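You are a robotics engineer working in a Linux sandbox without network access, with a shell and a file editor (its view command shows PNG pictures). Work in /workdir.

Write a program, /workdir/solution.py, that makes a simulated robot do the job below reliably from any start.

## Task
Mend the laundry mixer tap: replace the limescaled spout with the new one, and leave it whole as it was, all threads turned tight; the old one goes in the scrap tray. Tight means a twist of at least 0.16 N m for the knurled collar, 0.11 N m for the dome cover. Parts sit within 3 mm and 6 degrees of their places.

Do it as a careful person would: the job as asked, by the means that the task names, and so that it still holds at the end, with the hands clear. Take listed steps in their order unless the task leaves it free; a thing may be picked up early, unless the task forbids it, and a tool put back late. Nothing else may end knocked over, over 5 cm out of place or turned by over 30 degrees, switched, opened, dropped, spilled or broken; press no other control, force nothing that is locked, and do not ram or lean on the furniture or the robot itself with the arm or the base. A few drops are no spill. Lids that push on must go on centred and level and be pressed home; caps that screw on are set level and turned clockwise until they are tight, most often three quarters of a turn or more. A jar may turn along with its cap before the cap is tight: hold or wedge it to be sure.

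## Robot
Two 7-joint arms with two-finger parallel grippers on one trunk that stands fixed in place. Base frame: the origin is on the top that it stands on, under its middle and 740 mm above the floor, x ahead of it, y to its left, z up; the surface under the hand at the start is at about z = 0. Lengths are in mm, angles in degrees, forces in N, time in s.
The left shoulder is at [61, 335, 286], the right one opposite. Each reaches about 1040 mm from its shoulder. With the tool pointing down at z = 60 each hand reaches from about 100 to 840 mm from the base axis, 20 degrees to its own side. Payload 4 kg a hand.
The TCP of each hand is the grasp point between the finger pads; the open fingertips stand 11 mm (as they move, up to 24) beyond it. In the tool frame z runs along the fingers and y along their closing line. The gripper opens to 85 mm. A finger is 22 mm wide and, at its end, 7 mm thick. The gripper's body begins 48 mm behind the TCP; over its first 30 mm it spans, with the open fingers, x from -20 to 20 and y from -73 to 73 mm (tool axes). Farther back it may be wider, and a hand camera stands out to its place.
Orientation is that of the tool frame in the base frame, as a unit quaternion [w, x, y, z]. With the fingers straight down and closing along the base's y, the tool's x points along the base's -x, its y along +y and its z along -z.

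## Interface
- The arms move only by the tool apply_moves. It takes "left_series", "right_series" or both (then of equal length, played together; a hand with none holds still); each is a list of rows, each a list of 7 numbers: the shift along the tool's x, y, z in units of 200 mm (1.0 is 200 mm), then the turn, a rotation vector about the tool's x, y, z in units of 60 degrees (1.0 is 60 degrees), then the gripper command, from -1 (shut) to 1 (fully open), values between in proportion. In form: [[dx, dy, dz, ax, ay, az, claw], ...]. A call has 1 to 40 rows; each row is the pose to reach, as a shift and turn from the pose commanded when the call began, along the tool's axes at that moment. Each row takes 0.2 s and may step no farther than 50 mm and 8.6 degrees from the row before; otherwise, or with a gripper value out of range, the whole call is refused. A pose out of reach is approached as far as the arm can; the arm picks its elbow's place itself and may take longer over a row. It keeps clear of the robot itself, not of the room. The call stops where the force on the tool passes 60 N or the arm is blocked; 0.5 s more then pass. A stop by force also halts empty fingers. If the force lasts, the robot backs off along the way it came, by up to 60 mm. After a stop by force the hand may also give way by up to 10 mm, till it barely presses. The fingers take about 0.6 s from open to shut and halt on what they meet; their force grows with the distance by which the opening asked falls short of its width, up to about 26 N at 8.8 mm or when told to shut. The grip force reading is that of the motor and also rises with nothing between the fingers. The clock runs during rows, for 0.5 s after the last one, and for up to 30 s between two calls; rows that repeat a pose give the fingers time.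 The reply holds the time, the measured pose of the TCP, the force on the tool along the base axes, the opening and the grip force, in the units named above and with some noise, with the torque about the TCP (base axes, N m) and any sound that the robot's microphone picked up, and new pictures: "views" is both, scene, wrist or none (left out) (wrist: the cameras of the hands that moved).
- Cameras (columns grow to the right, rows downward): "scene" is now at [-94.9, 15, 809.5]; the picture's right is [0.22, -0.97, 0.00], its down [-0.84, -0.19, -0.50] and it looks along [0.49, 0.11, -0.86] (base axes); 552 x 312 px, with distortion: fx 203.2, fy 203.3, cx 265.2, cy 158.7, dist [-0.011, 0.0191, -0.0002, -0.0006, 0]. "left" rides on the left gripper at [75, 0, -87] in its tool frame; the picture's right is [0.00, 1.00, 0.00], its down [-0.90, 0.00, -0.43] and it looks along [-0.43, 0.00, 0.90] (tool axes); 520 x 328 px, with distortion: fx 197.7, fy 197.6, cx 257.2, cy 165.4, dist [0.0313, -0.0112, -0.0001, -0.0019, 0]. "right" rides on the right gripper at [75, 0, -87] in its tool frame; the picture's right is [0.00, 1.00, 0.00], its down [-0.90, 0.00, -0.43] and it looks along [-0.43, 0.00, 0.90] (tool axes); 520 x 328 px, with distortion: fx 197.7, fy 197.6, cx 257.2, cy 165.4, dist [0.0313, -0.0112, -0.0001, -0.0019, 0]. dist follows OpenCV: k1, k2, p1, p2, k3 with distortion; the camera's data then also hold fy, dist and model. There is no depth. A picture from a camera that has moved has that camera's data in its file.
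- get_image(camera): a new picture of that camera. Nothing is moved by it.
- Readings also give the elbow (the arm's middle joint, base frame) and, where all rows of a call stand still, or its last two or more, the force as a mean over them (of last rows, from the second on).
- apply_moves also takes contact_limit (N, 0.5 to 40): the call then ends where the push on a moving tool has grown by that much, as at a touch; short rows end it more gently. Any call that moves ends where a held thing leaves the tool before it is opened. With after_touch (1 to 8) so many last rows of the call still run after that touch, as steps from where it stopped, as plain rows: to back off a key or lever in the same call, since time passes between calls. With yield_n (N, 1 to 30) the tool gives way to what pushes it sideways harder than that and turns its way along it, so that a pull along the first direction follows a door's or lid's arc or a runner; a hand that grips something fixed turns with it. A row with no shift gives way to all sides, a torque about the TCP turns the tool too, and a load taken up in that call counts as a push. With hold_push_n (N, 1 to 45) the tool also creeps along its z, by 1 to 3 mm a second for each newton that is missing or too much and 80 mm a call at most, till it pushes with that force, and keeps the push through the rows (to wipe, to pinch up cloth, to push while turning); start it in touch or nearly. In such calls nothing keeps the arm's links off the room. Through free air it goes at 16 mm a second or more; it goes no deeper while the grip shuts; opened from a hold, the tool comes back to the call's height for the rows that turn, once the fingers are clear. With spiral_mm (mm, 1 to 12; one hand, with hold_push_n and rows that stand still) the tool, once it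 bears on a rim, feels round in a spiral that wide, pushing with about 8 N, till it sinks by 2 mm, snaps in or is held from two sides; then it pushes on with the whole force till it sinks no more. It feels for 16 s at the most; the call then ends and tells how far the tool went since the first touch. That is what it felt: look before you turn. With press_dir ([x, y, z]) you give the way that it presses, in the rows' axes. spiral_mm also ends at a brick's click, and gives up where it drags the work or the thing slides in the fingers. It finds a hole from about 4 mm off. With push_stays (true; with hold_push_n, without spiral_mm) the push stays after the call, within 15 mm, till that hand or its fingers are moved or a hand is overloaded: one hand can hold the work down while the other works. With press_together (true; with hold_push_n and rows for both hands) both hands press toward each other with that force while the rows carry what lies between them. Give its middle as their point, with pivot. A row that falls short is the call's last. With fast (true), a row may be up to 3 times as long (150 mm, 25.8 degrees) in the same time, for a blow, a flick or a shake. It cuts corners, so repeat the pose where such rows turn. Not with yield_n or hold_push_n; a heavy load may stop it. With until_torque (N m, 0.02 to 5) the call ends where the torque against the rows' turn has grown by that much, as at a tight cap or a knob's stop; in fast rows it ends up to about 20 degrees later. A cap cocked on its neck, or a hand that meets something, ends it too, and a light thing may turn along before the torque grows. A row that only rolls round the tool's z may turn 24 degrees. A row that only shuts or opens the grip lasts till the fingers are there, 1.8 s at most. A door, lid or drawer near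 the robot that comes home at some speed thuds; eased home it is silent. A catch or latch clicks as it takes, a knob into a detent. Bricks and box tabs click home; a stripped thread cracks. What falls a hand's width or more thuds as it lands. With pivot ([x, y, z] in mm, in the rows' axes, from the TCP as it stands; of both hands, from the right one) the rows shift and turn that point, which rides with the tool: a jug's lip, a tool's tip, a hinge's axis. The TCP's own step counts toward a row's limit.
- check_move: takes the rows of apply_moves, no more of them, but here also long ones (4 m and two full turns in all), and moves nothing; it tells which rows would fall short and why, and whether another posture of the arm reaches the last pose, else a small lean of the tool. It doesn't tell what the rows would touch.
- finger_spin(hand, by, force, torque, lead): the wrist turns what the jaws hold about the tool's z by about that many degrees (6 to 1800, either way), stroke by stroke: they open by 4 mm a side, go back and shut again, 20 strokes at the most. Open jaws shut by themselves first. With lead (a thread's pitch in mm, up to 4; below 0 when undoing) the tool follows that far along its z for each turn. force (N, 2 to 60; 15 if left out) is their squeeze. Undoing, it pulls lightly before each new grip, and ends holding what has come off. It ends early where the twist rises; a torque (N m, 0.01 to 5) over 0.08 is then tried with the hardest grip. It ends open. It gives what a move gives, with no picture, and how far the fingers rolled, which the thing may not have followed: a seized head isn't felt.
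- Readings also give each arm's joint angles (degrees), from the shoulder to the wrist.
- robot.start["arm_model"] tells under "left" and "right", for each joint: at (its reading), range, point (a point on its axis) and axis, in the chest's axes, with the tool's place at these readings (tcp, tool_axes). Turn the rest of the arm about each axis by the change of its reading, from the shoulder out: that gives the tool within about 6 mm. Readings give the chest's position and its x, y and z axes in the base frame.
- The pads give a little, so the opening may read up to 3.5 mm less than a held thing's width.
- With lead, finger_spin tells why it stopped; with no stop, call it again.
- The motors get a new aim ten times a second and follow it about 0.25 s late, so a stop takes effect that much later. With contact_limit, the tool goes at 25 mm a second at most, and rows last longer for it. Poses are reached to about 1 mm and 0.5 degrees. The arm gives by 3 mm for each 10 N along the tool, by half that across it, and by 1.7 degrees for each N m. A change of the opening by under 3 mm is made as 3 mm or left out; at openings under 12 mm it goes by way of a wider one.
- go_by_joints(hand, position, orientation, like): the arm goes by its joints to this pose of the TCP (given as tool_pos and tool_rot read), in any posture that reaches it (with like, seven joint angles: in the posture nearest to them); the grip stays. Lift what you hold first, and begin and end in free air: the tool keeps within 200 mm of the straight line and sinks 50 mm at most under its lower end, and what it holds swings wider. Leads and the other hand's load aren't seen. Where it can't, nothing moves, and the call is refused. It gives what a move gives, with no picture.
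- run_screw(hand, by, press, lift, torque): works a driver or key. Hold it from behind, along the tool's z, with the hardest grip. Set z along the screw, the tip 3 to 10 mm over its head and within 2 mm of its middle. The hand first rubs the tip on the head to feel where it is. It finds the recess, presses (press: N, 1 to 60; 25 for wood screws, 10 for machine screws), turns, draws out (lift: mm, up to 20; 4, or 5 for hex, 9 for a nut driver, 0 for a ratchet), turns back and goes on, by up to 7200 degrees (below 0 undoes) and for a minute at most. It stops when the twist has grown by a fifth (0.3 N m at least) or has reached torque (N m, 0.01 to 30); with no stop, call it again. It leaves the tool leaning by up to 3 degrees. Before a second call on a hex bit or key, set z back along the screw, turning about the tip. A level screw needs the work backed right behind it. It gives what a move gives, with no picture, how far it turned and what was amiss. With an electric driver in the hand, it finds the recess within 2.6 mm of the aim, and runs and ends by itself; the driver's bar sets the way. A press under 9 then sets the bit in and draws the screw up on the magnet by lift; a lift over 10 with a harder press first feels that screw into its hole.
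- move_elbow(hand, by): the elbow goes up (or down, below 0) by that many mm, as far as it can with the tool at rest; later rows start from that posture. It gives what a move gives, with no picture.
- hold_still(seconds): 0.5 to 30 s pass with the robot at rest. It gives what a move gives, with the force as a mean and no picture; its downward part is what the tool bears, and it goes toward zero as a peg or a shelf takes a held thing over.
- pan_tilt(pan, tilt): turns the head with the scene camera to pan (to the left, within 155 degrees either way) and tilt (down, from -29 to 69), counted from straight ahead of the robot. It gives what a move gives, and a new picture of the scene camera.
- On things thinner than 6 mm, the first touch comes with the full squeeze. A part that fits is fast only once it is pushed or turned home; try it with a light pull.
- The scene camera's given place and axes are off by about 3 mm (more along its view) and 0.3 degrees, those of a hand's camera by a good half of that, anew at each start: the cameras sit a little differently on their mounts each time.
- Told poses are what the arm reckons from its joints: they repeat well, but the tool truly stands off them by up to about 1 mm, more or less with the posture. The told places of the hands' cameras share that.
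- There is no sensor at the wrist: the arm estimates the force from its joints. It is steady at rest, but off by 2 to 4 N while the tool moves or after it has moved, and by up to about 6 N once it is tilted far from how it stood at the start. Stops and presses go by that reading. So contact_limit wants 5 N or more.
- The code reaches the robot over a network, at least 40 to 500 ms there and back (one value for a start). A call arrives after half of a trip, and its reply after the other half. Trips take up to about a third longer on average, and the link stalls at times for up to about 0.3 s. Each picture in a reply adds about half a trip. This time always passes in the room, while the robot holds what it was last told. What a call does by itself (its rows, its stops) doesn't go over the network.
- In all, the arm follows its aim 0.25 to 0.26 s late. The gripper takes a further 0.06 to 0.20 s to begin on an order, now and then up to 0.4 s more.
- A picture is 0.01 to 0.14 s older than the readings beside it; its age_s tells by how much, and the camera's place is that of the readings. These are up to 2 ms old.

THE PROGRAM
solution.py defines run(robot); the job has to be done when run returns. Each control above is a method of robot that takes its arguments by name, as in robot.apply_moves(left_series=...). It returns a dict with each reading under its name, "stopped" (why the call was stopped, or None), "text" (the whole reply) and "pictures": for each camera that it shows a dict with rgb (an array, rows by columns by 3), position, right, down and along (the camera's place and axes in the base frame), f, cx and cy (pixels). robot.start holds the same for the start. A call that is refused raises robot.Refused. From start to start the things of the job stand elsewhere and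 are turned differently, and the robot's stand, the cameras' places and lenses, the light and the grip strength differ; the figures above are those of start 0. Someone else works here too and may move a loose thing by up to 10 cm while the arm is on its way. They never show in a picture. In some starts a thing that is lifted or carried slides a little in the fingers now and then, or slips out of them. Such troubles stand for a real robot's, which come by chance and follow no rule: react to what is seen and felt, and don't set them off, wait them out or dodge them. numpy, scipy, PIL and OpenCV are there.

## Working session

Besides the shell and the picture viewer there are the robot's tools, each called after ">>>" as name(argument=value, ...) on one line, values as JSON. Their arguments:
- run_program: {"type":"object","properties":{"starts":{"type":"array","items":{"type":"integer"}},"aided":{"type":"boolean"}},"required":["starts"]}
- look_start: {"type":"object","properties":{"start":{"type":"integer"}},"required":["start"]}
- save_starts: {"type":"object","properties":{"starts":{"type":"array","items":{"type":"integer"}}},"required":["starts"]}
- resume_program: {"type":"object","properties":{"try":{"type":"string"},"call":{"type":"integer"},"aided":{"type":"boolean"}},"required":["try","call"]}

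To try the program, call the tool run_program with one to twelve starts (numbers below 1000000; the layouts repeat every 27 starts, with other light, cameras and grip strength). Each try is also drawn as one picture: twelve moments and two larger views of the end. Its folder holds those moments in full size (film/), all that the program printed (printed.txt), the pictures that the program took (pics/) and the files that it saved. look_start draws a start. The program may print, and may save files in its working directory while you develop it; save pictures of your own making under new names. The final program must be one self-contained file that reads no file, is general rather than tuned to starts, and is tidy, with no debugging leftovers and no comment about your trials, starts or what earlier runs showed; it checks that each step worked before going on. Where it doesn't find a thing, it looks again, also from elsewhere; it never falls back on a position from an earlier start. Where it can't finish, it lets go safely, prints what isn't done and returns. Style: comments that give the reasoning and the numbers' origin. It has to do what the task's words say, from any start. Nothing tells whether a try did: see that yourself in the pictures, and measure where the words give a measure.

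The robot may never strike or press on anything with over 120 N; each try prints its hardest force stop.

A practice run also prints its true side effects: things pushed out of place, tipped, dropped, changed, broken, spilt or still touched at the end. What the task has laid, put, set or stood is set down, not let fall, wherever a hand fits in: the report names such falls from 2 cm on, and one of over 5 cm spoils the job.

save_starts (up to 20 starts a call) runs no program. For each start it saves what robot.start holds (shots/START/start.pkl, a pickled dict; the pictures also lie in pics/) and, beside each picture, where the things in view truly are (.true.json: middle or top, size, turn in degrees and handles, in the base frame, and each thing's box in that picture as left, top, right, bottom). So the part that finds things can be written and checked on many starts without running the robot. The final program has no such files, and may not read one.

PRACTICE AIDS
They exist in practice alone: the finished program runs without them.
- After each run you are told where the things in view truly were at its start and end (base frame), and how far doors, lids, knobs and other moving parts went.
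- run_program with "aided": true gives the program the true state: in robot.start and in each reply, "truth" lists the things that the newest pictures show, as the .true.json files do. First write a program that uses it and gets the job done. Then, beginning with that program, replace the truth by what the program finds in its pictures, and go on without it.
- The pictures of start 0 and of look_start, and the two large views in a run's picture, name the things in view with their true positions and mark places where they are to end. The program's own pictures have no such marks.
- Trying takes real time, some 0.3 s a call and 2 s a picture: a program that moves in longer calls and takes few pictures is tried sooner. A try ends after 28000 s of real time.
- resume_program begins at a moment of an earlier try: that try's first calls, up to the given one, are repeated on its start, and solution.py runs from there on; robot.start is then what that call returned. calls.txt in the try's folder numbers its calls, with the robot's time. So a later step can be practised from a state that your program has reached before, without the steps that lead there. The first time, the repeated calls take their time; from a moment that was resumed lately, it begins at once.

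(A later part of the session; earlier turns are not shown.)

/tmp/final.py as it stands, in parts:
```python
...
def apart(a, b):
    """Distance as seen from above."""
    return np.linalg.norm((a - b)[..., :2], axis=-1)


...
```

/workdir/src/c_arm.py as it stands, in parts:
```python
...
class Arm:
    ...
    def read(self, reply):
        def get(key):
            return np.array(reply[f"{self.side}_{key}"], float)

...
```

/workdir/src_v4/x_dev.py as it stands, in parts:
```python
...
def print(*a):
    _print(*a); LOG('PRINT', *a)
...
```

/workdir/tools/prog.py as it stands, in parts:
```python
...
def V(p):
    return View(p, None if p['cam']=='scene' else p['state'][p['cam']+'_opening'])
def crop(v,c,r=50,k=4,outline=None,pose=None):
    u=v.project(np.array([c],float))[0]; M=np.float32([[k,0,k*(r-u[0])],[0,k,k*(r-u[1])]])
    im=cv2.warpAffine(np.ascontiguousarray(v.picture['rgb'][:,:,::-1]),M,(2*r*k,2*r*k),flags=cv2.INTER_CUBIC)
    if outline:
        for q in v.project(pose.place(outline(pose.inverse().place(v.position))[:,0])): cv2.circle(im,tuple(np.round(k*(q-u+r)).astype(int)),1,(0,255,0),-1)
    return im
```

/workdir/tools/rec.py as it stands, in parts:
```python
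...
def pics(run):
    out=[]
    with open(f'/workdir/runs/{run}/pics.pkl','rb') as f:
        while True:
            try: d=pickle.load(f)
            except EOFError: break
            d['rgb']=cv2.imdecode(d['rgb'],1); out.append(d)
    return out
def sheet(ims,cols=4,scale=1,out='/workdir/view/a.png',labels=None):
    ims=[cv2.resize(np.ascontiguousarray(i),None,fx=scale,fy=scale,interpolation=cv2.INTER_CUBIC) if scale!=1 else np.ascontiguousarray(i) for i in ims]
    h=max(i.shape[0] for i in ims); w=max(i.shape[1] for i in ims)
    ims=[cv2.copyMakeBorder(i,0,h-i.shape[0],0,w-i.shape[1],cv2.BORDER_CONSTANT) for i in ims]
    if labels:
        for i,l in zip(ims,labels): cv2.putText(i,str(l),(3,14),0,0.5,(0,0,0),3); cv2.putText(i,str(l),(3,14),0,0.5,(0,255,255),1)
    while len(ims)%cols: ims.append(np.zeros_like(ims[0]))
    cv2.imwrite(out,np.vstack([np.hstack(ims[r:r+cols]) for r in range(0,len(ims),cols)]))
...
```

```bash
cd /workdir && cat src/b_view.py; cat src/x_dev.py src/z_rec.py src/x_drops.py; cat mk tools/final.sh tools/rv tools/ev
```

```text
# ---------------------------------------------------------------- pictures

# Brightness, red over green and green over blue. On logarithms the last two hardly change in a shadow.
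CHANNELS = np.float32([[1 / 3, 1.5, 0], [1 / 3, -1.5, 1.5], [1 / 3, 0, -1.5]])


class View:
    """A picture with its camera. The mount corrects the camera's told place: a shift and a turn in its own axes."""

    def __init__(self, picture, opening=None, mount=(0.0,) * 6):
        self.picture, self.mount = picture, np.asarray(mount)
        self.axes = np.array([picture["right"], picture["down"], picture["along"]], float)
        self.position = np.array(picture["position"], float)
        self.rgb = cv2.GaussianBlur(np.asarray(picture["rgb"], np.float32), (0, 0), 0.7)
        self.plain = (self.rgb + 15) @ CHANNELS     # 15 grey levels keep the grain of dark areas from counting
        self.colour = np.log(self.rgb + 15) @ CHANNELS
        self.clear = np.zeros(self.rgb.shape[:2], np.float32)
        self.clear[3:-3, 3:-3] = 1
        if opening is not None:     # a hand's camera has the fingers and the palm in the lower half of its picture
            rows, columns = np.indices(self.clear.shape)
            beside = abs(columns - picture["cx"]) > 0.75 * opening - 2
            self.clear[(rows > picture["cy"] + 18) & beside | (rows > picture["cy"] + 115)] = 0

    def project(self, points, mount=None):
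        """Array indices (column, row) of points; the told centre counts from a pixel's corner, hence the 0.5."""
        mount = self.mount if mount is None else mount
        local = ((points - self.position) @ self.axes.T - mount[:3]) @ turned(mount[3:])
        x, y = np.moveaxis(local[..., :2] / np.maximum(local[..., 2:], 1.0), -1, 0)
        pic = self.picture
        k1, k2, p1, p2, k3 = pic.get("dist", np.zeros(5))
        r2 = np.minimum(x * x + y * y, 3.0)     # beyond the picture's corners the polynomial would fold back
        radial = 1 + r2 * (k1 + r2 * (k2 + r2 * k3))
        u = x * radial + 2 * p1 * x * y + p2 * (r2 + 2 * x * x)
        v = y * radial + 2 * p2 * x * y + p1 * (r2 + 2 * y * y)
        return np.stack([u * pic["f"] + pic["cx"], v * pic.get("fy", pic["f"]) + pic["cy"]], -1) - 0.5

    @staticmethod
    def read(image, pixels):
        where = np.clip(np.atleast_3d(pixels.T).T, -9, 9999).astype(np.float32)
        values = cv2.remap(image, where, None, cv2.INTER_LINEAR)
        return values.reshape(pixels.shape[:-1] + image.shape[2:])

    def sees(self, pixels):
        return self.read(self.clear, pixels) > 0.99


class Chart:
    """A level square grid on which pictures are laid, so that shapes at its height have their true size."""

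    def __init__(self, centre, radius, cell):
        self.cell, self.half = cell, int(radius / cell)
        steps = cell * np.arange(-self.half, self.half + 1)
        self.points = at(centre, 0) + np.stack(np.meshgrid(steps, steps, [0.0], indexing="ij"), -1)[:, :, 0]

    def lay(self, view, image, z):
        pixels = view.project(self.points + z * UP)
        return view.read(image, pixels), view.sees(pixels)

    def blend(self, views, image_of, z):
        laid = [self.lay(view, image_of(view), z) for view in views]
        return sum(values * seen for values, seen in laid) / np.maximum(sum(seen for _, seen in laid), 1)

    def edges(self, views, z):
        """Edges as complex numbers of twice their direction, so that light on dark counts like dark on light.

        A step of 5 % a cell counts half and no step more than 1: chrome's highlights must not outweigh its rim.
        """
        total, count = 0j, 0
        for view in views:
            colour, seen = self.lay(view, view.colour, z)
            dx, dy = (cv2.Sobel(colour, cv2.CV_32F, *order) / 8 for order in ((0, 1), (1, 0)))
            slope = dx + 1j * dy
            seen = cv2.erode(seen.astype(np.uint8), np.ones((3, 3)))
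            total = total + seen * (slope ** 2).sum(-1) / ((abs(slope) ** 2).sum(-1) + 0.05 ** 2)
            count = count + seen
        return (total / np.maximum(count, 1)).astype(np.complex64)

    def peaks(self, scores, headings, count):
        """The best places, at least 20 mm apart, in one chart of scores for each heading."""
        top, which = scores.max(0), scores.argmax(0)
        for _ in range(count):
            index = np.unravel_index(top.argmax(), top.shape)
            yield float(top[index]), Pose.level(self.points[index], headings[which[index]])
            top = np.where(apart(self.points, self.points[index]) < 20, -1.0, top)

    def box_means(self, values, length, width, heading):
        reach = int(np.hypot(length, width) / 2 / self.cell) + 1
        x, y = self.cell * (np.indices((2 * reach + 1,) * 2) - reach)
        c, s, _ = along(heading)
        inside = np.minimum(length / 2 - abs(c * x + s * y), width / 2 - abs(c * y - s * x))
        box = np.clip(inside / self.cell + 0.5, 0, 1)
        return cv2.filter2D(values.astype(np.float32), -1, box / box.sum(), borderType=cv2.BORDER_CONSTANT)


# An outline is a function of the eye's place in a thing's own frame. It gives the edges that show
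# from there as an array of samples, each a point and the edge's direction at it.

def rim(radius, z, count=40):
    outward = np.array([along(a) for a in np.arange(count) * 360 / count])
    return np.stack([radius * outward + z * UP, np.cross(UP, outward)], 1)


def facing(samples, eye):
    """Which samples of a rim lie on the side of its wall that is turned to the eye."""
    points = samples[:, 0, :2]
    return points @ eye[:2] > (points ** 2).sum(1)


def line(a, b, count):
    a, b = np.array(a, float), np.array(b, float)
    points = a + np.outer((np.arange(count) + 0.5) / count, b - a)
    return np.stack([points, np.tile((b - a) / np.linalg.norm(b - a), (count, 1))], 1)


def oblong(half_x, half_y, z, count, trim=0):
    corners = [(half_x * x, half_y * y, z) for x, y in ((1, 1), (-1, 1), (-1, -1), (1, -1))]
    return np.concatenate([line(corners[k - 1], corners[k], count)[trim:count - trim] for k in range(4)])


def rod(a, b, radii, eye, count):
    """The two sides of a rod; radii is one number, or one for each axis if the rod is flat."""
    axis = line(a, b, count)
    side = np.cross(axis[:, 1], eye - axis[:, 0]) * radii
    side = radii * side / np.linalg.norm(side, axis=1, keepdims=True)
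    return np.concatenate([axis + sign * np.stack([side, 0 * side], 1) for sign in (1, -1)])


def band(outer, inner, height, eye):
    """A matt ring from above: where a wall shows, the edge against the ground is at its foot."""
    outside, inside = rim(outer, height), rim(inner, height)
    outside[facing(outside, eye), 0, 2] = 0
    inside[~facing(inside, eye), 0, 2] = 0
    return np.concatenate([outside, inside])


def drum(radius, height, eye):
    """A cylinder from its side."""
    rims = np.concatenate([rim(radius, 0), rim(radius, height)])
    return np.concatenate([rims[facing(rims, eye)], rod((0, 0, 0), (0, 0, height), radius, eye, int(height / 5))])


def search(views, outline, centre, radius, rests, headings=(0,), cell=2.0, count=1):
    """Try an outline at every place round the centre, in each rest and heading; the best (score, pose) come first.

    Each sample reads the edges on a chart at its own height, so views from different places only
    agree on a pose whose height is right. A score of 1 means a clear edge at every sample.
    """
    shapes = [outline(rest.inverse().place(1e4 * UP)) @ rest.R.T + [rest.p, 0 * UP] for rest in rests]
    extent = max(apart(samples[:, 0], 0).max() for samples in shapes)
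    chart, inner = Chart(centre, radius + extent + 2 * cell, cell), Chart(centre, radius, cell)
    edges_at = functools.cache(lambda z: chart.edges(views, z))
    size, found = 2 * inner.half + 1, []
    for rest, samples in zip(rests, shapes):
        scores = np.zeros((len(headings), size, size), np.float32)
        for score, heading in zip(scores, headings):
            points, tangents = np.moveaxis(samples @ turned(heading * UP).T, 1, 0)
            corners = np.round(points[:, :2] / cell).astype(int) + chart.half - inner.half
            levels = 2 * cell * np.round(points[:, 2] / (2 * cell))
            weights = -(tangents[:, 0] - 1j * tangents[:, 1]) ** 2
            for (i, j), z, weight in zip(corners, levels, (weights / abs(weights).sum()).astype(np.complex64)):
                score += (edges_at(z)[i:i + size, j:j + size] * weight).real
        found += [(score, pose @ rest) for score, pose in inner.peaks(scores, headings, count)]
    return sorted(found, key=lambda option: -option[0])


def fit(views, outline, pose, spread, mount_spread=(0,) * 6, reaches=(3, 2, 1.5, 1.5)):
    """Draw an outline onto the nearest edges, to a fraction of a pixel.

    The spreads tell how far the pose (shift and turn, base axes) and the camera's mount may be off;
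    0 holds a value. In each round the edges are sought within one of the reaches (pixels). Gives the
    pose, its support (the share of samples that end on an edge) and the change of the mount.
    """
    sigma = np.r_[spread, mount_spread].astype(float)
    free = np.flatnonzero(sigma)

    def posed(x):
        return Pose(pose.p + x[:3], turned(x[3:6]) @ pose.R)

    def pixels(view, x, points):
        return view.project(posed(x).place(points), view.mount + x[6:])

    x = np.zeros(12)
    for reach in reaches:
        rows, misses, strengths = [], [], []
        for view in views:
            points, tangents = np.moveaxis(outline(posed(x).inverse().place(view.position)), 1, 0)
            here = pixels(view, x, points)
            normal = (pixels(view, x, points + tangents) - here) @ [[0, 1], [-1, 0]]
            normal /= np.maximum(np.linalg.norm(normal, axis=1, keepdims=True), 1e-9)
            offsets = np.arange(-reach, reach + 0.01, 0.125)
            probes = here[:, None] + offsets[:, None] * normal[:, None]
            half = 0.6 * normal[:, None]
            before, after = view.read(view.plain, probes - half), view.read(view.plain, probes + half)
            step = np.linalg.norm(after - before, axis=-1) / np.maximum(after[..., :1].mean(1), 15)
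            peak = (step * np.exp(-0.5 * (offsets / (1.5 * reach)) ** 2)).argmax(1)
            strength = step[np.arange(len(peak)), peak] * (abs(offsets[peak]) < reach)
            slopes = [((pixels(view, x + 0.1 * np.eye(12)[k], points) - here) * normal).sum(1) / 0.1 for k in free]
            seen = view.sees(here)
            rows.append(np.transpose(slopes)[seen])
            misses.append(offsets[peak][seen])
            strengths.append(strength[seen])
        J, miss, strength = map(np.concatenate, (rows, misses, strengths))
        trust = strength ** 2 / (strength ** 2 + 0.08 ** 2)     # wood grain makes steps of well under 8 %
        prior, change = 1 / sigma[free] ** 2, np.zeros(len(free))
        for _ in range(5):      # least squares in which samples that caught a foreign edge lose their weight
            weight = trust / (1 + ((miss - J @ change) / (0.4 * reach)) ** 2)
            change = np.linalg.solve((J.T * weight) @ J + np.diag(prior), (J.T * weight) @ miss - prior * x[free])
        x[free] += change
    support = (trust * (abs(miss - J @ change) < 1.0)).sum() / max(len(miss), 20)
    return posed(x), float(support), x[6:]


NAMES = {'handle': 'tap handle', 'dome cover': 'dome cover', 'collar': 'knurled collar', 'glide ring': 'glide ring', 'old spout': 'limescaled spout'}
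MIDS = {'tap handle': (38, 0, 19.5), 'new spout': (78, 0, 39), 'limescaled spout': (78, 0, 39), 'dome cover': (0, 0, 9), 'knurled collar': (0, 0, 6), 'glide ring': (0, 0, 4)}
def true_pose(rep, name):
    for t in rep.get('truth') or []:
        if t['name'] == name:
            c = np.array(t.get('centre', t.get('top')), float); d = t['yaw'] - 90
            R = turned(d * UP)
            if 'spout' in name or 'handle' in name: R = R @ turned([0, t['tilt'], 0])
            P = Pose(c - R @ MIDS.get(name, (0, 0, 4)), R); P.info = t
            return P
Pose.__repr__ = lambda s: '(%.1f %.1f %.1f h%.1f)' % (*s.p, s.heading)
def DEV(job, name, pose=None):
    if not job.robot.start.get('truth'): return
    name = NAMES.get(name, name)
    P = true_pose(job.robot.get_image(camera=job.arm.side), name)
    if P is None: P = true_pose(job.robot.get_image(camera='scene'), name)
    if P is None: return LOG('TRUE', name, None)
    if pose is not None:
        return LOG('TRUE', name, P.info['centre'], 'tilt', P.info['tilt'], 'ERR', np.round(pose.place(MIDS[name]) - P.info['centre'], 1), round(pose.tilt - P.info['tilt']))
    tap = true_pose(job.robot.start, 'dome cover'); h = true_pose(job.robot.start, 'tap handle').heading
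    LOG('TRUE', name, np.round(P.p - at(tap.p, 0), 1), 'turn', round(wrap(P.heading - h), 1), 'tilt', P.info['tilt'])
_run, _print = run, print
def print(*a):
    _print(*a); LOG('PRINT', *a)
def run(robot):
    robot = Rec(robot)
    for n in ('dome cover', 'tap handle', 'new spout', 'mixer scrap'): LOG('TRUE', n, true_pose(robot.start, n))
    try: _run(robot)
    except Exception:
        import traceback; LOG('CRASH', traceback.format_exc()); raise
    LOG('END t', robot.last['t'], 'cpu %.0f' % (_time.process_time() - robot.t0))
import pickle as _pk, sys as _sys, time as _time, os as _os
_LOG = open('log.txt', 'w')
def LOG(*a):
    _LOG.write(' '.join(map(str, a)) + '\n'); _LOG.flush()
class Rec:
    def __init__(s, robot):
        s._r = robot; s.start = robot.start; s.Refused = robot.Refused; s.n = 0; s.last = robot.start; s.t0 = _time.process_time()
        _os.makedirs('rec', exist_ok=True)
        _pk.dump(dict(robot.start), open('start.pkl', 'wb'))
        s.f = open('pics.pkl', 'wb')
    def __getattr__(s, name):
        f = getattr(s._r, name)
        def call(**kw):
            rep = f(**kw); s.n += 1
            fr = _sys._getframe(1); st = []
            while fr and len(st) < 6 and fr.f_code.co_name not in ('run', '<module>'):
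                if fr.f_code.co_name not in ('_play', '<lambda>', '<listcomp>'): st.append(fr.f_code.co_name)
                fr = fr.f_back
            where = '<'.join(st[:4])
            if 'left_tool_pos' in rep: s.last = rep
            for cam, pic in (rep.get('pictures') or {}).items():
                d = dict(pic); ok, enc = cv2.imencode('.png', np.ascontiguousarray(d['rgb'])); d['rgb'] = enc
                d.update(n=s.n, cam=cam, where=where, truth=rep.get('truth'), state={k: v for k, v in s.last.items() if k not in ('pictures', 'truth', 'text', 'arm_model')})
                _pk.dump(d, s.f); s.f.flush()
            if name == 'get_image':
                LOG('#%d pic %s %s' % (s.n, kw['camera'], where)); return rep
            if name == 'check_move':
                LOG('#%d check %s' % (s.n, rep['text'][:300])); return rep
            side = kw.get('hand') or ('left' if 'left_series' in kw else 'right')
            w, x, y, z = rep[side + '_tool_rot']; R = Rotation.from_quat([x, y, z, w]).as_matrix()
            extra = [l[:200] for l in rep['text'].split('\n') if not l.startswith(('left_', 'right_', 'chest', 'head ', 't:', 'left joints', 'right joints'))]
            f1 = lambda v: ' '.join('%.1f' % x for x in v)
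            LOG('#%d t%.0f %s %s p %s h %.1f tl %s F %s Mz %.2f w %.1f g %.0f J %s' % (s.n, rep['t'], side[0], where, f1(rep[side + '_tool_pos']), heading_of(R[:, 0]), f1(np.degrees(R[:2, 2])), f1(rep[side + '_ft_force']), rep[side + '_moment'][2], rep[side + '_opening'], rep[side + '_gripper_force'], ' '.join('%.0f' % j for j in rep[side + '_joint angles'])), *extra)
            return rep
        return call
class Dropper(Rec):
    """lets go after so many rows of carrying"""
    fuse = None
    def __getattr__(s, name):
        f = Rec.__getattr__(s, name)
        if name != 'apply_moves': return f
        def call(**kw):
            key = 'left_series' if 'left_series' in kw else 'right_series'
            rows = kw[key]
            if rows[0][6] > -0.99: s.fuse = None
            if s.fuse is None or not np.any(np.array(rows)[:, :6]): return f(**kw)
            cost = 1.0 if 'contact_limit' not in kw else 0.3
            if s.fuse >= len(rows) * cost:
                s.fuse -= len(rows) * cost; return f(**kw)
            k = int(s.fuse / cost); s.fuse = None
            w = s.last[key.split('_')[0] + '_opening']
            rows = [list(r) for r in rows[:min(k + 4, 40)]]
            for r in rows[k:]: r[6] = (w + 10) / 42.5 - 1
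            while len(rows) < min(k + 4, 40): rows.append(rows[-1])
            f(**{key: rows})
            rep = dict(f(**{key: [[0] * 6 + [-1]]}))
            rep['text'] += '\nstopped: the held thing left the tool'; rep['stopped'] = 'left'
            LOG('DROP forced', np.round(rep[key.split('_')[0] + '_tool_pos']))
            return rep
        return call
DROPS = None
def run(robot):
    robot = Dropper(robot)
    rng = np.random.default_rng(int(abs(robot.start['left_tool_pos'][0]) * 1000 + robot.start['right_tool_pos'][2] * 10) + SEED)
    things = [t for t in (*PARTS, OLD_SPOUT, NEW_SPOUT) if DROPS is None or t.name in DROPS]
    plan = {t: ('take_spout' if t not in PARTS else rng.choice(['take_off', 'pick_up'])) for t in things}
    lift = Job.lift
    def hooked(job, thing, grip, z):
        if plan.get(thing) == _sys._getframe(1).f_code.co_name:
            robot.fuse = rng.uniform(1, 30 if thing in (NEW_SPOUT, OLD_SPOUT) else 19); del plan[thing]
        return lift(job, thing, grip, z)
    Job.lift = hooked
    for n in ('dome cover', 'tap handle', 'new spout', 'mixer scrap'): LOG('TRUE', n, true_pose(robot.start, n))
    try: _run(robot)
    except Exception:
        import traceback; LOG('CRASH', traceback.format_exc()); raise
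    LOG('END t', robot.last['t'], 'cpu %.0f' % (_time.process_time() - robot.t0))
SEED = 1
#!/bin/bash
cd /workdir; cat src/a_head.py src/b_view.py src/b_things.py src/c_arm.py src/d_job.py src/z_rec.py src/x_dev.py "$@" > solution.py; python -c "
import ast;ast.parse(open('/workdir/solution.py').read())"
#!/bin/bash
# the program without its development lines
cd /workdir; cat src/a_head.py src/b_view.py src/b_things.py src/c_arm.py src/d_job.py | grep -v '^ *LOG(\|^ *DEV(' > ${1:-solution.py}
python -c "import ast,sys;ast.parse(open('${1:-solution.py}').read())"; awk 'length>120{print FILENAME": "FNR" too long"}' ${1:-solution.py}
#!/bin/bash
# recovery events of a run
grep -v '^#' /workdir/runs/$1/log.txt | grep "^DROP\|^TROUBLE\|^SIGHT\|^FOUND\|ERR\|^PINCH\|^LAID\|^CRASH\|^END\|^TRAYZ\|None" | sed -E 's/\.[0-9]( |\))/\1/g; s/^TROUBLE/>>>/' | cut -c1-${2:-150}
#!/bin/bash
# events of a run
grep -v '^#' /workdir/runs/$1/log.txt | cut -c1-${2:-170}
```

```bash
cd /workdir && tools/ev 032_start12 | grep -v ^SIGHT | head -120
```

```text
TRUE dome cover (370.0 -50.0 151.0 h-180.0)
TRUE tap handle (370.0 -50.0 170.5 h-180.0)
TRUE new spout (365.5 -284.0 20.0 h150.0)
TRUE mixer scrap (459.0 174.0 0.0 h148.0)
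PLATE 0.6 (370.0 -50.0 0.0 h0.0)
FITPLATE 0.8 (370.3 -50.4 0.0 h0.1) [ 0.32  0.48 -0.77 -0.04  0.05  0.03]
TAP 0.72 (370.3 -50.4 0.0 h-179.9)
TRAY 0.99 (458.3 173.6 0.0 h147.0)
SPOUT 0.61 (367.8 -282.9 20.0 h152.0)
SPOUT 0.82 (366.1 -286.9 20.0 h148.0)
WORKER right
LAID handle 0.2 (270.2 119.6 0.0 h-120.0)
FITPLATE 0.79 (370.5 -50.4 0.0 h-179.9) [ 0.17 -0.01 -0.07 -0.01 -0.   -0.  ]
STEM right 0.96 (370.5 -50.6 0.0 h-179.9) [-0.05  0.22  0.    0.    0.    0.  ]
DROP forced [ 403. -289.  233.]
PRINT dome cover: it slipped out of the fingers
TROUBLE dome cover Lost('it slipped out of the fingers')
FOUND dome cover (394.5 -224.0 0.0 h-45.1) tilt 0 (0.0 0.0 0.0 h0.0)
TRUE dome cover [394.0, -223.0, 9.0] tilt 0 ERR [ 0.5 -1.   0. ] 0
PINCH right -7.0 (395.4 -222.2 18.6 h64.9) [ -0. -12.  -0.]
LAID dome cover -0.1 (419.2 -418.8 0.0 h-60.0)
FOUND dome cover (420.0 -419.1 0.0 h90.0) tilt 0 (0.0 0.0 0.0 h0.0)
TRUE dome cover [420.0, -418.0, 9.0] tilt 0 ERR [ 0.  -1.1 -0. ] 0
DROP forced [ 370. -275.  232.]
PRINT collar: it slipped out of the fingers
TROUBLE collar Lost('it slipped out of the fingers')
FOUND collar (384.9 -210.3 0.0 h90.5) tilt 0 (0.0 0.0 0.0 h0.0)
TRUE knurled collar [384.0, -210.0, 6.0] tilt 180 ERR [ 0.9 -0.3  0. ] -180
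PINCH right -9.0 (384.9 -210.3 16.0 h70.5) [0. 0. 0.]
LAID collar -0.1 (369.4 -500.8 0.0 h-60.0)
FOUND collar (370.4 -500.0 0.0 h135.2) tilt 0 (0.0 0.0 0.0 h0.0)
TRUE knurled collar [370.0, -499.0, 6.0] tilt 180 ERR [ 0.4 -1.   0. ] -180
DROP forced [371. -50. 220.]
PRINT glide ring: it slipped out of the fingers
TROUBLE glide ring Lost('it slipped out of the fingers')
LAID glide ring -0.2 (460.4 -500.7 0.0 h-120.0)
FOUND glide ring (462.3 -501.2 0.0 h-44.9) tilt 0 (0.0 0.0 0.0 h0.0)
TRUE glide ring [462.0, -501.0, 4.0] tilt 0 ERR [ 0.3 -0.2 -0. ] 0
PLAN left 0 0.41 (529.6 127.3 8.9 h147.0)
FITPLATE 0.86 (370.2 -49.7 0.0 h-179.9) [ 0.5   0.8  -1.61 -0.03  0.07  0.03]
STEM left 0.98 (370.2 -49.9 0.0 h-179.9) [-0.27  0.04  0.    0.    0.    0.  ]
DROP forced [413.  95. 260.]
PRINT old spout: it slipped out of the fingers
TROUBLE old spout Lost('it slipped out of the fingers')
FOUND old spout (323.7 167.7 78.6 h-112.9) tilt 179 None
TRUE limescaled spout [294.0, 97.0, 37.0] tilt 178 ERR [-0.2 -0.6  1.3] 1
PINCH right -144.0 (298.8 108.4 49.8 h67.1) [0. 0. 0.]
LAID old spout -11.2 (634.8 51.1 0.0 h-150.0)
FOUND old spout (639.7 58.2 54.8 h-148.5) tilt 172 (0.0 0.0 54.8 h0.0)
TRUE limescaled spout [568.0, 15.0, 25.0] tilt 172 ERR [1.2 0.  2. ] 0
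PINCH right -6.0 (521.6 -14.1 26.3 h31.5) [0. 0. 0.]
LAID old spout -2.2 (654.5 232.4 0.0 h150.0)
FOUND old spout (653.7 233.0 4.9 h150.0) tilt 12 (0.0 0.0 4.9 h0.0)
TRUE limescaled spout [580.0, 275.0, 27.0] tilt 12 ERR [ 0.6  0.2 -0.2] 0
PLAN left 0 0.11 (529.6 127.3 8.9 h147.0)
NADIR old spout 0.93 (653.9 233.2 4.9 h150.0)
NADIR old spout 0.92 (653.4 233.2 4.9 h150.1)
TRAY 0.75 (462.3 177.6 0.0 h147.0)
TRAYZ 0.0
TRAY 0.82 (458.3 177.6 0.0 h147.0)
PLAN left 0 0.62 (370.2 -49.9 78.5 h-179.9)
NADIR new spout 0.76 (365.6 -283.6 20.0 h149.5)
NADIR new spout 0.88 (366.1 -283.6 20.0 h149.6)
DROP forced [306. -50. 260.]
PRINT new spout: it slipped out of the fingers
TROUBLE new spout Lost('it slipped out of the fingers')
FOUND new spout (350.1 -165.2 23.7 h139.1) tilt 90 (0.0 0.0 23.7 h0.0)
TRUE new spout [269.0, -148.0, 19.0] tilt 91 ERR [-3.2  4.3 -2.1] -1
PINCH left -7.0 (231.7 -135.3 26.4 h-40.9) [  0. -12.   0.]
LAID new spout -14.1 (644.2 57.1 0.0 h-150.0)
FOUND new spout (648.3 61.9 4.9 h-149.4) tilt 12 (0.0 0.0 4.9 h0.0)
TRUE new spout [575.0, 20.0, 27.0] tilt 12 ERR [ 0.6 -1.1 -0.2] 0
PLAN right 0 0.34 (370.5 -50.6 78.5 h-179.9)
NADIR new spout 0.73 (649.0 61.6 4.9 h-149.7)
NADIR new spout 0.68 (648.3 61.6 4.9 h-149.4)
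SLEEVE 0.79 [-1.4  1.6 -1.8]
TRUE new spout [  0.3   1.  183.7] turn 0.0 tilt 2
SEAT -1.0 [ 1.7 -1.4 -3.2]
NADIR glide ring 0.84 (462.1 -501.3 0.0 h-44.9)
NADIR glide ring 0.87 (462.1 -501.9 0.0 h-44.9)
TRUE glide ring [  1.  -1. 201.] turn -77.0 tilt 0
SEAT -0.4 [-0.1 -1.9  1.9]
NADIR collar 0.93 (370.8 -499.8 0.0 h135.2)
NADIR collar 0.79 (370.2 -500.6 0.0 h135.2)
TRUE knurled collar [  0.  -1. 200.] turn 2.0 tilt 180
SEAT -4.5 [ 1.3 -0.2  0.2]
TIGHT collar 0 False 0.08 0.24 -120
TIGHT collar 1 False -0.03 0.38 -120
TIGHT collar 2 False 0.0 0.36 -120
TIGHT collar 3 False -0.03 0.3 -120
TIGHT collar 4 True -0.05 0.3 -143
TIGHT collar 5 False 0.03 0.24 -120
TIGHT collar 6 False 0.02 0.17 -120
TIGHT collar 7 True 0.01 0.23 -121
TIGHT collar 8 False -0.11 0.3 -120
TIGHT collar 9 False 0.03 0.24 -120
TIGHT collar 10 False -0.13 0.23 -120
TIGHT collar 11 False 0.05 0.24 -120
TIGHT collar 12 False -0.01 0.21 -120
TIGHT collar 13 False -0.08 0.17 -120
TIGHT collar 14 True 0.0 0.12 -89
TIGHT collar 15 False 0.06 0.03 -120
TIGHT collar 16 True -0.01 0.31 -140
TIGHT collar 17 False 0.05 0.12 -120
PRINT collar: it does not get tight
TROUBLE collar Trouble('it does not get tight')
LAID collar 3.4 (370.6 -500.6 0.0 h-120.0)
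NADIR collar 0.89 (370.1 -501.0 0.1 h-120.0)
NADIR collar 0.79 (369.8 -501.2 0.1 h-120.0)
TRUE knurled collar [  1.  -1. 198.] turn -97.0 tilt 180
SEAT -4.1 [-2.9  0.9  8.4]
TIGHT collar 0 False 0.09 0.09 -120
TIGHT collar 1 False 0.04 0.29 -120
TIGHT collar 2 True 0.0 0.26 -116
TIGHT collar 3 False 0.14 0.1 -120
TIGHT collar 4 True 0.01 0.12 -141
TIGHT collar 5 False 0.05 0.13 -120
TIGHT collar 6 False -0.1 0.22 -120
TIGHT collar 7 False 0.08 0.13 -120
TIGHT collar 8 False -0.02 0.33 -120
```

```bash
cd /workdir && grep -n "check " runs/032_start22/log.txt | head -8 | cut -c1-420; grep -n "check " runs/032_start17/log.txt | head -12 | cut -c1-420; tools/rv 032_start17 | grep -v ^SIGHT | tail -22
```

```text
185:#168 check every row is in reach
268:#235 check every row is in reach
306:#267 check right hand would fall short: row 4, 5, 6, 7, 8 (row 4: joint 6, 7 at its end (1 is at the shoulder); short by 51.0 mm and 113.0 degrees; another posture of the arm reaches the last pose)
307:#268 check right hand would fall short: row 6, 7 (row 6: joint 6, 7 at its end (1 is at the shoulder); short by 60.0 mm and 72.0 degrees; another posture of the arm reaches the last pose)
308:#269 check right hand would fall short: row 4, 5, 6, 7, 8 (row 4: joint 6, 7 at its end (1 is at the shoulder); short by 49.0 mm and 110.0 degrees; another posture of the arm reaches the last pose)
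309:#270 check right hand would fall short: row 6, 7 (row 6: joint 6, 7 at its end (1 is at the shoulder); short by 65.0 mm and 77.0 degrees; another posture of the arm reaches the last pose)
310:#271 check right hand would fall short: row 4, 5, 6, 7, 8 (row 4: joint 6, 7 at its end (1 is at the shoulder); short by 47.0 mm and 107.0 degrees; another posture of the arm reaches the last pose)
311:#272 check right hand would fall short: row 6, 7 (row 6: joint 6, 7 at its end (1 is at the shoulder); short by 69.0 mm and 81.0 degrees; another posture of the arm reaches the last pose)
337:#290 check every row is in reach
413:#352 check every row is in reach
460:#393 check right hand would fall short: row 4, 5, 6, 7, 8 (row 4: the arm would meet the robot's body; short by 35.0 mm and 84.0 degrees; another posture of the arm reaches the last pose)
461:#394 check right hand would fall short: row 4, 5, 6, 7, 8 (row 4: the arm would meet the robot's body; short by 35.0 mm and 84.0 degrees; another posture of the arm reaches the last pose)
467:#400 check every row is in reach
570:#483 check left hand would fall short: row 4, 5, 6, 7 (row 4: joint 6, 7 at its end (1 is at the shoulder); short by 6.0 mm and 56.0 degrees; another posture of the arm reaches the last pose)
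571:#484 check left hand would fall short: row 4, 5, 6, 7 (row 4: joint 6, 7 at its end (1 is at the shoulder); short by 5.0 mm and 49.0 degrees; another posture of the arm reaches the last pose)
572:#485 check left hand would fall short: row 4, 5, 6, 7 (row 4: joint 6, 7 at its end (1 is at the shoulder); short by 6.0 mm and 63.0 degrees; another posture of the arm reaches the last pose)
573:#486 check left hand would fall short: row 4, 5, 6, 7 (row 4: joint 6, 7 at its end (1 is at the shoulder); short by 5.0 mm and 43.0 degrees; another posture of the arm reaches the last pose)
574:#487 check left hand would fall short: row 4, 5, 6, 7 (row 4: joint 6, 7 at its end (1 is at the shoulder); short by 7.0 mm and 69.0 degrees; another posture of the arm reaches the last pose)
575:#488 check left hand would fall short: row 4, 5, 6, 7 (row 4: joint 6, 7 at its end (1 is at the shoulder); short by 4.0 mm and 37.0 degrees; another posture of the arm reaches the last pose)
576:#489 check left hand would fall short: row 4, 5, 6, 7 (row 4: joint 7 at its end (1 is at the shoulder); short by 3.0 mm and 30.0 degrees; another posture of the arm reaches the last pose)
TRUE limescaled spout [283.0, -148.0, 150.0] tilt 25 ERR [ 0 -0 -1.2] 0
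PINCH right -43 (294 -148 168 h-1) [0. 0. 0.]
LAID old spout -19 (416 -588 0 h150)
FOUND old spout (411 -586 4 h149) tilt 12 (0 0 4 h0)
TRUE limescaled spout [338.0, -544.0, 27.0] tilt 12 ERR [ 0.   0 -0.2] 0
TRAYZ -0.4
DROP forced [ 305. -146.  218.]
>>> new spout Lost('it slipped out of the fingers')
FOUND new spout (369 -150 151 h-164) tilt 32 None
TRUE new spout [285.0, -170.0, 148.0] tilt 32 ERR [-0 -1 -4.3] 0
PINCH left -56 (297 -167 164 h-164) [ 0. 12.  0.]
LAID new spout -21 (570 56 0 h60)
FOUND new spout (571 57 4 h60) tilt 12 (0 0 4 h0)
TRUE new spout [614.0, 131.0, 27.0] tilt 12 ERR [-1.   0 -0.2] 0
>>> new spout Trouble('neither arm reaches')
>>> new spout Trouble('neither arm reaches')
>>> new spout Trouble('neither arm reaches')
>>> new spout Trouble('neither arm reaches')
>>> new spout Trouble('neither arm reaches')
>>> new spout Trouble('neither arm reaches')
>>> new spout Trouble('neither arm reaches')
END t 1132 cpu 105
```

```bash
cd /workdir; for f in runs/02[5-9]*/log.txt runs/03*/log.txt; do grep -A2 "^TRUE knurled collar \[.*turn" $f | grep -v '^#' | head -1 | tr '\n' ' '; grep -v '^#' $f | grep -A1 "^TRUE knurled collar \[.*turn" | grep SEAT | head -1| tr '\n' ' '; grep -c "^TIGHT collar" $f | tr '\n' ' '; echo $f; done
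```

```text
0 runs/025_start21/log.txt
0 runs/026_start0/log.txt
0 runs/026_start1/log.txt
0 runs/026_start10/log.txt
0 runs/026_start11/log.txt
0 runs/026_start12/log.txt
0 runs/026_start2/log.txt
0 runs/026_start3/log.txt
0 runs/026_start4/log.txt
0 runs/026_start5/log.txt
0 runs/026_start6/log.txt
0 runs/026_start7/log.txt
0 runs/026_start9/log.txt
0 runs/027_start10/log.txt
0 runs/027_start101/log.txt
0 runs/027_start105/log.txt
0 runs/027_start107/log.txt
0 runs/027_start108/log.txt
0 runs/027_start21/log.txt
TRUE knurled collar [  0.   0. 198.] turn 122.0 tilt 1 SEAT 0.6 [-1.3  0.6  2.1] 1 runs/028_start10/log.txt
TRUE knurled collar [ -1.   0. 199.] turn 77.0 tilt 1 SEAT -0.1 [ 1.7 -0.1  2.3] 1 runs/029_start1/log.txt
TRUE knurled collar [  0.   0. 200.] turn 94.0 tilt 0 SEAT -0.8 [0.1 0.6 1.7] 2 runs/029_start101/log.txt
TRUE knurled collar [ -1.  -1. 197.] turn -9.0 tilt 0 SEAT 0.4 [-0.4  2.5  1.5] 2 runs/029_start105/log.txt
TRUE knurled collar [  0.   0. 195.] turn 168.0 tilt 0 SEAT 2.6 [ 3.6  0.9 -0.5] 1 runs/029_start107/log.txt
TRUE knurled collar [  0.  -1. 198.] turn -13.0 tilt 0 SEAT 0.3 [-0.1 -1.8  1.9] 1 runs/029_start108/log.txt
TRUE knurled collar [  0.  -1. 197.] turn -66.0 tilt 0 SEAT 0.6 [1.6 1.7 1. ] 1 runs/029_start21/log.txt
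0 runs/030_start0/log.txt
0 runs/030_start2/log.txt
0 runs/030_start3/log.txt
TRUE knurled collar [  0.   0. 197.] turn 56.0 tilt 0 SEAT 0.3 [0.8 0.3 1.4] 1 runs/030_start4/log.txt
TRUE knurled collar [  0.   0. 193.] turn 130.0 tilt 0 SEAT 5.8 [-2.9 -0.2  3.9] 2 runs/030_start5/log.txt
TRUE knurled collar [  0.   1. 198.] turn -171.0 tilt 0 SEAT 0.1 [ 0.6 -0.3  0.6] 1 runs/030_start6/log.txt
0 runs/030_start7/log.txt
TRUE knurled collar [  0.  -1. 198.] turn 118.0 tilt 0 SEAT 0.4 [0.5 0.1 1.1] 2 runs/030_start9/log.txt
TRUE knurled collar [  1.   0. 199.] turn 44.0 tilt 0 SEAT -0.1 [0.7 0.4 1.1] 1 runs/031_start110/log.txt
TRUE knurled collar [  1.  -1. 199.] turn 118.0 tilt 0 SEAT 0.0 [-0.5 -0.7  1.2] 1 runs/031_start111/log.txt
TRUE knurled collar [  1.   0. 197.] turn 43.0 tilt 0 SEAT 0.3 [-1.4 -0.4 -0.2] 1 runs/031_start112/log.txt
TRUE knurled collar [ -1.   0. 197.] turn 17.0 tilt 0 SEAT 1.0 [ 1.1 -0.1  3. ] 2 runs/031_start113/log.txt
TRUE knurled collar [  0.  -1. 196.] turn 68.0 tilt 0 SEAT 0.4 [-1.   0.6  2.1] 1 runs/031_start114/log.txt
TRUE knurled collar [  0.  -1. 198.] turn -126.0 tilt 0 SEAT 0.4 [-2.1 -0.8  2.7] 1 runs/031_start115/log.txt
TRUE knurled collar [  0.   0. 197.] turn 39.0 tilt 0 SEAT 0.4 [0.5 0.1 2. ] 1 runs/031_start116/log.txt
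TRUE knurled collar [  0.   0. 199.] turn 119.0 tilt 0 SEAT -0.3 [ 1.   0.9 -2.1] 2 runs/031_start117/log.txt
TRUE knurled collar [ -1.   0. 198.] turn 47.0 tilt 1 SEAT 0.3 [0.8 1.1 0.7] 2 runs/031_start118/log.txt
TRUE knurled collar [  1.   0. 197.] turn 148.0 tilt 0 SEAT 0.8 [ 0.2 -0.8  0.1] 2 runs/031_start119/log.txt
TRUE knurled collar [  0.   1. 198.] turn 44.0 tilt 0 SEAT -0.1 [-0.2  1.1  1.2] 1 runs/031_start120/log.txt
TRUE knurled collar [  0.   0. 200.] turn 118.0 tilt 0 SEAT -0.4 [0.  0.8 1.2] 1 runs/031_start121/log.txt
0 runs/032_start11/log.txt
TRUE knurled collar [  0.  -1. 200.] turn 2.0 tilt 180 SEAT -4.5 [ 1.3 -0.2  0.2] 126 runs/032_start12/log.txt
TRUE knurled collar [  0.  -1. 200.] turn 28.0 tilt 0 SEAT -1.1 [4.5 0.6 3.2] 9 runs/032_start13/log.txt
0 runs/032_start14/log.txt
0 runs/032_start15/log.txt
TRUE knurled collar [  0.   1. 198.] turn 130.0 tilt 0 SEAT 0.1 [0.1 0.1 1.4] 9 runs/032_start16/log.txt
0 runs/032_start17/log.txt
TRUE knurled collar [  0.   0. 198.] turn 103.0 tilt 1 SEAT 0.2 [ 0.2 -0.9  0.4] 9 runs/032_start18/log.txt
0 runs/032_start19/log.txt
TRUE knurled collar [  0.   0. 198.] turn 104.0 tilt 0 SEAT 0.2 [1.8 1.6 1.3] 9 runs/032_start20/log.txt
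0 runs/032_start22/log.txt
TRUE knurled collar [  0.  -1. 198.] turn 129.0 tilt 0 SEAT 0.3 [1.  3.7 1.4] 9 runs/032_start23/log.txt
```

```bash
cd /workdir && ls runs/032_start13; grep -H "^TRUE glide ring \[.*turn" runs/032*/log.txt runs/030*/log.txt | cut -c1-120; cat tools/rec.py; cat tools/prog.py; grep -n "pic .*look_at" runs/032_start12/log.txt | head -30
```

```text
calls.txt
film
film.png
log.txt
pics
pics.pkl
printed.txt
rec
solution.py
start.pkl
runs/032_start12/log.txt:TRUE glide ring [  1.  -1. 201.] turn -77.0 tilt 0
runs/032_start13/log.txt:TRUE glide ring [  2.  -2. 211.] turn 13.0 tilt 1
runs/032_start16/log.txt:TRUE glide ring [  0.   0. 197.] turn -32.0 tilt 0
runs/032_start18/log.txt:TRUE glide ring [  0.  -1. 198.] turn -47.0 tilt 0
runs/032_start20/log.txt:TRUE glide ring [  0.   0. 198.] turn 148.0 tilt 180
runs/032_start23/log.txt:TRUE glide ring [ -1.   1. 197.] turn -67.0 tilt 0
runs/030_start4/log.txt:TRUE glide ring [  0.   0. 198.] turn -82.0 tilt 180
runs/030_start5/log.txt:TRUE glide ring [  0.   1. 198.] turn 65.0 tilt 0
runs/030_start6/log.txt:TRUE glide ring [  0.  -1. 198.] turn 62.0 tilt 0
runs/030_start9/log.txt:TRUE glide ring [  0.   0. 197.] turn 70.0 tilt 0
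import pickle, cv2, numpy as np, glob
def pics(run):
    out=[]
    with open(f'/workdir/runs/{run}/pics.pkl','rb') as f:
        while True:
            try: d=pickle.load(f)
            except EOFError: break
            d['rgb']=cv2.imdecode(d['rgb'],1); out.append(d)
    return out
def sheet(ims,cols=4,scale=1,out='/workdir/view/a.png',labels=None):
    ims=[cv2.resize(np.ascontiguousarray(i),None,fx=scale,fy=scale,interpolation=cv2.INTER_CUBIC) if scale!=1 else np.ascontiguousarray(i) for i in ims]
    h=max(i.shape[0] for i in ims); w=max(i.shape[1] for i in ims)
    ims=[cv2.copyMakeBorder(i,0,h-i.shape[0],0,w-i.shape[1],cv2.BORDER_CONSTANT) for i in ims]
    if labels:
        for i,l in zip(ims,labels): cv2.putText(i,str(l),(3,14),0,0.5,(0,0,0),3); cv2.putText(i,str(l),(3,14),0,0.5,(0,255,255),1)
    while len(ims)%cols: ims.append(np.zeros_like(ims[0]))
    cv2.imwrite(out,np.vstack([np.hstack(ims[r:r+cols]) for r in range(0,len(ims),cols)]))
def show(ps,cols=4,scale=0.9,out='/workdir/view/a.png'):
    sheet([p['rgb'][:,:,::-1] for p in ps],cols,scale,out,['%d %s'%(p['n'],p['where']) for p in ps])
import sys; sys.path.insert(0,'/workdir/tools')
from rec import *
src=''.join(open('/workdir/src/'+f).read() for f in ('a_head.py','b_view.py','b_things.py','c_arm.py','d_job.py'))
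def LOG(*a): pass
def DEV(*a): pass
exec(src)
Pose.__repr__ = lambda s: '(%.1f %.1f %.1f h%.1f)' % (*s.p, s.heading)
def V(p):
    return View(p, None if p['cam']=='scene' else p['state'][p['cam']+'_opening'])
def crop(v,c,r=50,k=4,outline=None,pose=None):
    u=v.project(np.array([c],float))[0]; M=np.float32([[k,0,k*(r-u[0])],[0,k,k*(r-u[1])]])
    im=cv2.warpAffine(np.ascontiguousarray(v.picture['rgb'][:,:,::-1]),M,(2*r*k,2*r*k),flags=cv2.INTER_CUBIC)
    if outline:
        for q in v.project(pose.place(outline(pose.inverse().place(v.position))[:,0])): cv2.circle(im,tuple(np.round(k*(q-u+r)).astype(int)),1,(0,255,0),-1)
    return im
503:#432 pic left look<look_at<take_spout<scrap
506:#434 pic left look<look_at<take_spout<scrap
541:#464 pic left look<look_at<take_spout<fit_spout
544:#466 pic left look<look_at<take_spout<fit_spout
641:#548 pic right look<look_at<take_spout<fit_spout
644:#550 pic right look<look_at<take_spout<fit_spout
670:#572 pic right look<look_at<pick_up<refit
674:#575 pic right look<look_at<pick_up<refit
697:#595 pic right look<look_at<pick_up<refit
701:#598 pic right look<look_at<pick_up<refit
904:#777 pic right look<look_at<pick_up<refit
908:#780 pic right look<look_at<pick_up<refit
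1098:#946 pic right look<look_at<pick_up<refit
1102:#949 pic right look<look_at<pick_up<refit
1135:#975 pic right look<look_at<pick_up<refit
1139:#978 pic right look<look_at<pick_up<refit
1326:#1141 pic right look<look_at<pick_up<refit
1330:#1144 pic right look<look_at<pick_up<refit
1493:#1283 pic right look<look_at<pick_up<refit
1497:#1286 pic right look<look_at<pick_up<refit
1667:#1432 pic right look<look_at<pick_up<refit
1671:#1435 pic right look<look_at<pick_up<refit
1844:#1584 pic right look<look_at<pick_up<refit
1848:#1587 pic right look<look_at<pick_up<refit
```

```bash
cd /workdir && cat > /tmp/c1.py <<'E'
exec(open('/workdir/tools/prog.py').read())
ims=[];labels=[]
for run in ('032_start12','032_start16','032_start18','031_start110'):
    ps=pics(run); k=0
    for p in ps:
        if 'look_at<pick_up' not in p['where']: continue
        t=[t for t in p['truth'] or [] if t['name']=='knurled collar']
        if not t: continue
        c=np.array(t[0].get('centre',t[0].get('top')),float)
        v=V(p)
        if np.linalg.norm(v.position-c)>190 or apart(np.array(p['state'][p['cam']+'_tool_pos']),c)>90: continue
        ims.append(crop(v,c,50,4)); labels.append('%s %d tilt %s'%(run,p['n'],t[0]['tilt'])); k+=1
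        if k==2: break
sheet(ims,4,1,labels=labels)
print(t)
E
python /tmp/c1.py
```

```text
[{'name': 'knurled collar', 'centre': [420.0, -50.0, 145.0], 'size': [48.0, 48.0, 12.0], 'yaw': -47.0, 'tilt': 0, 'foot_top_z': [139.0, 151.0]}]
```

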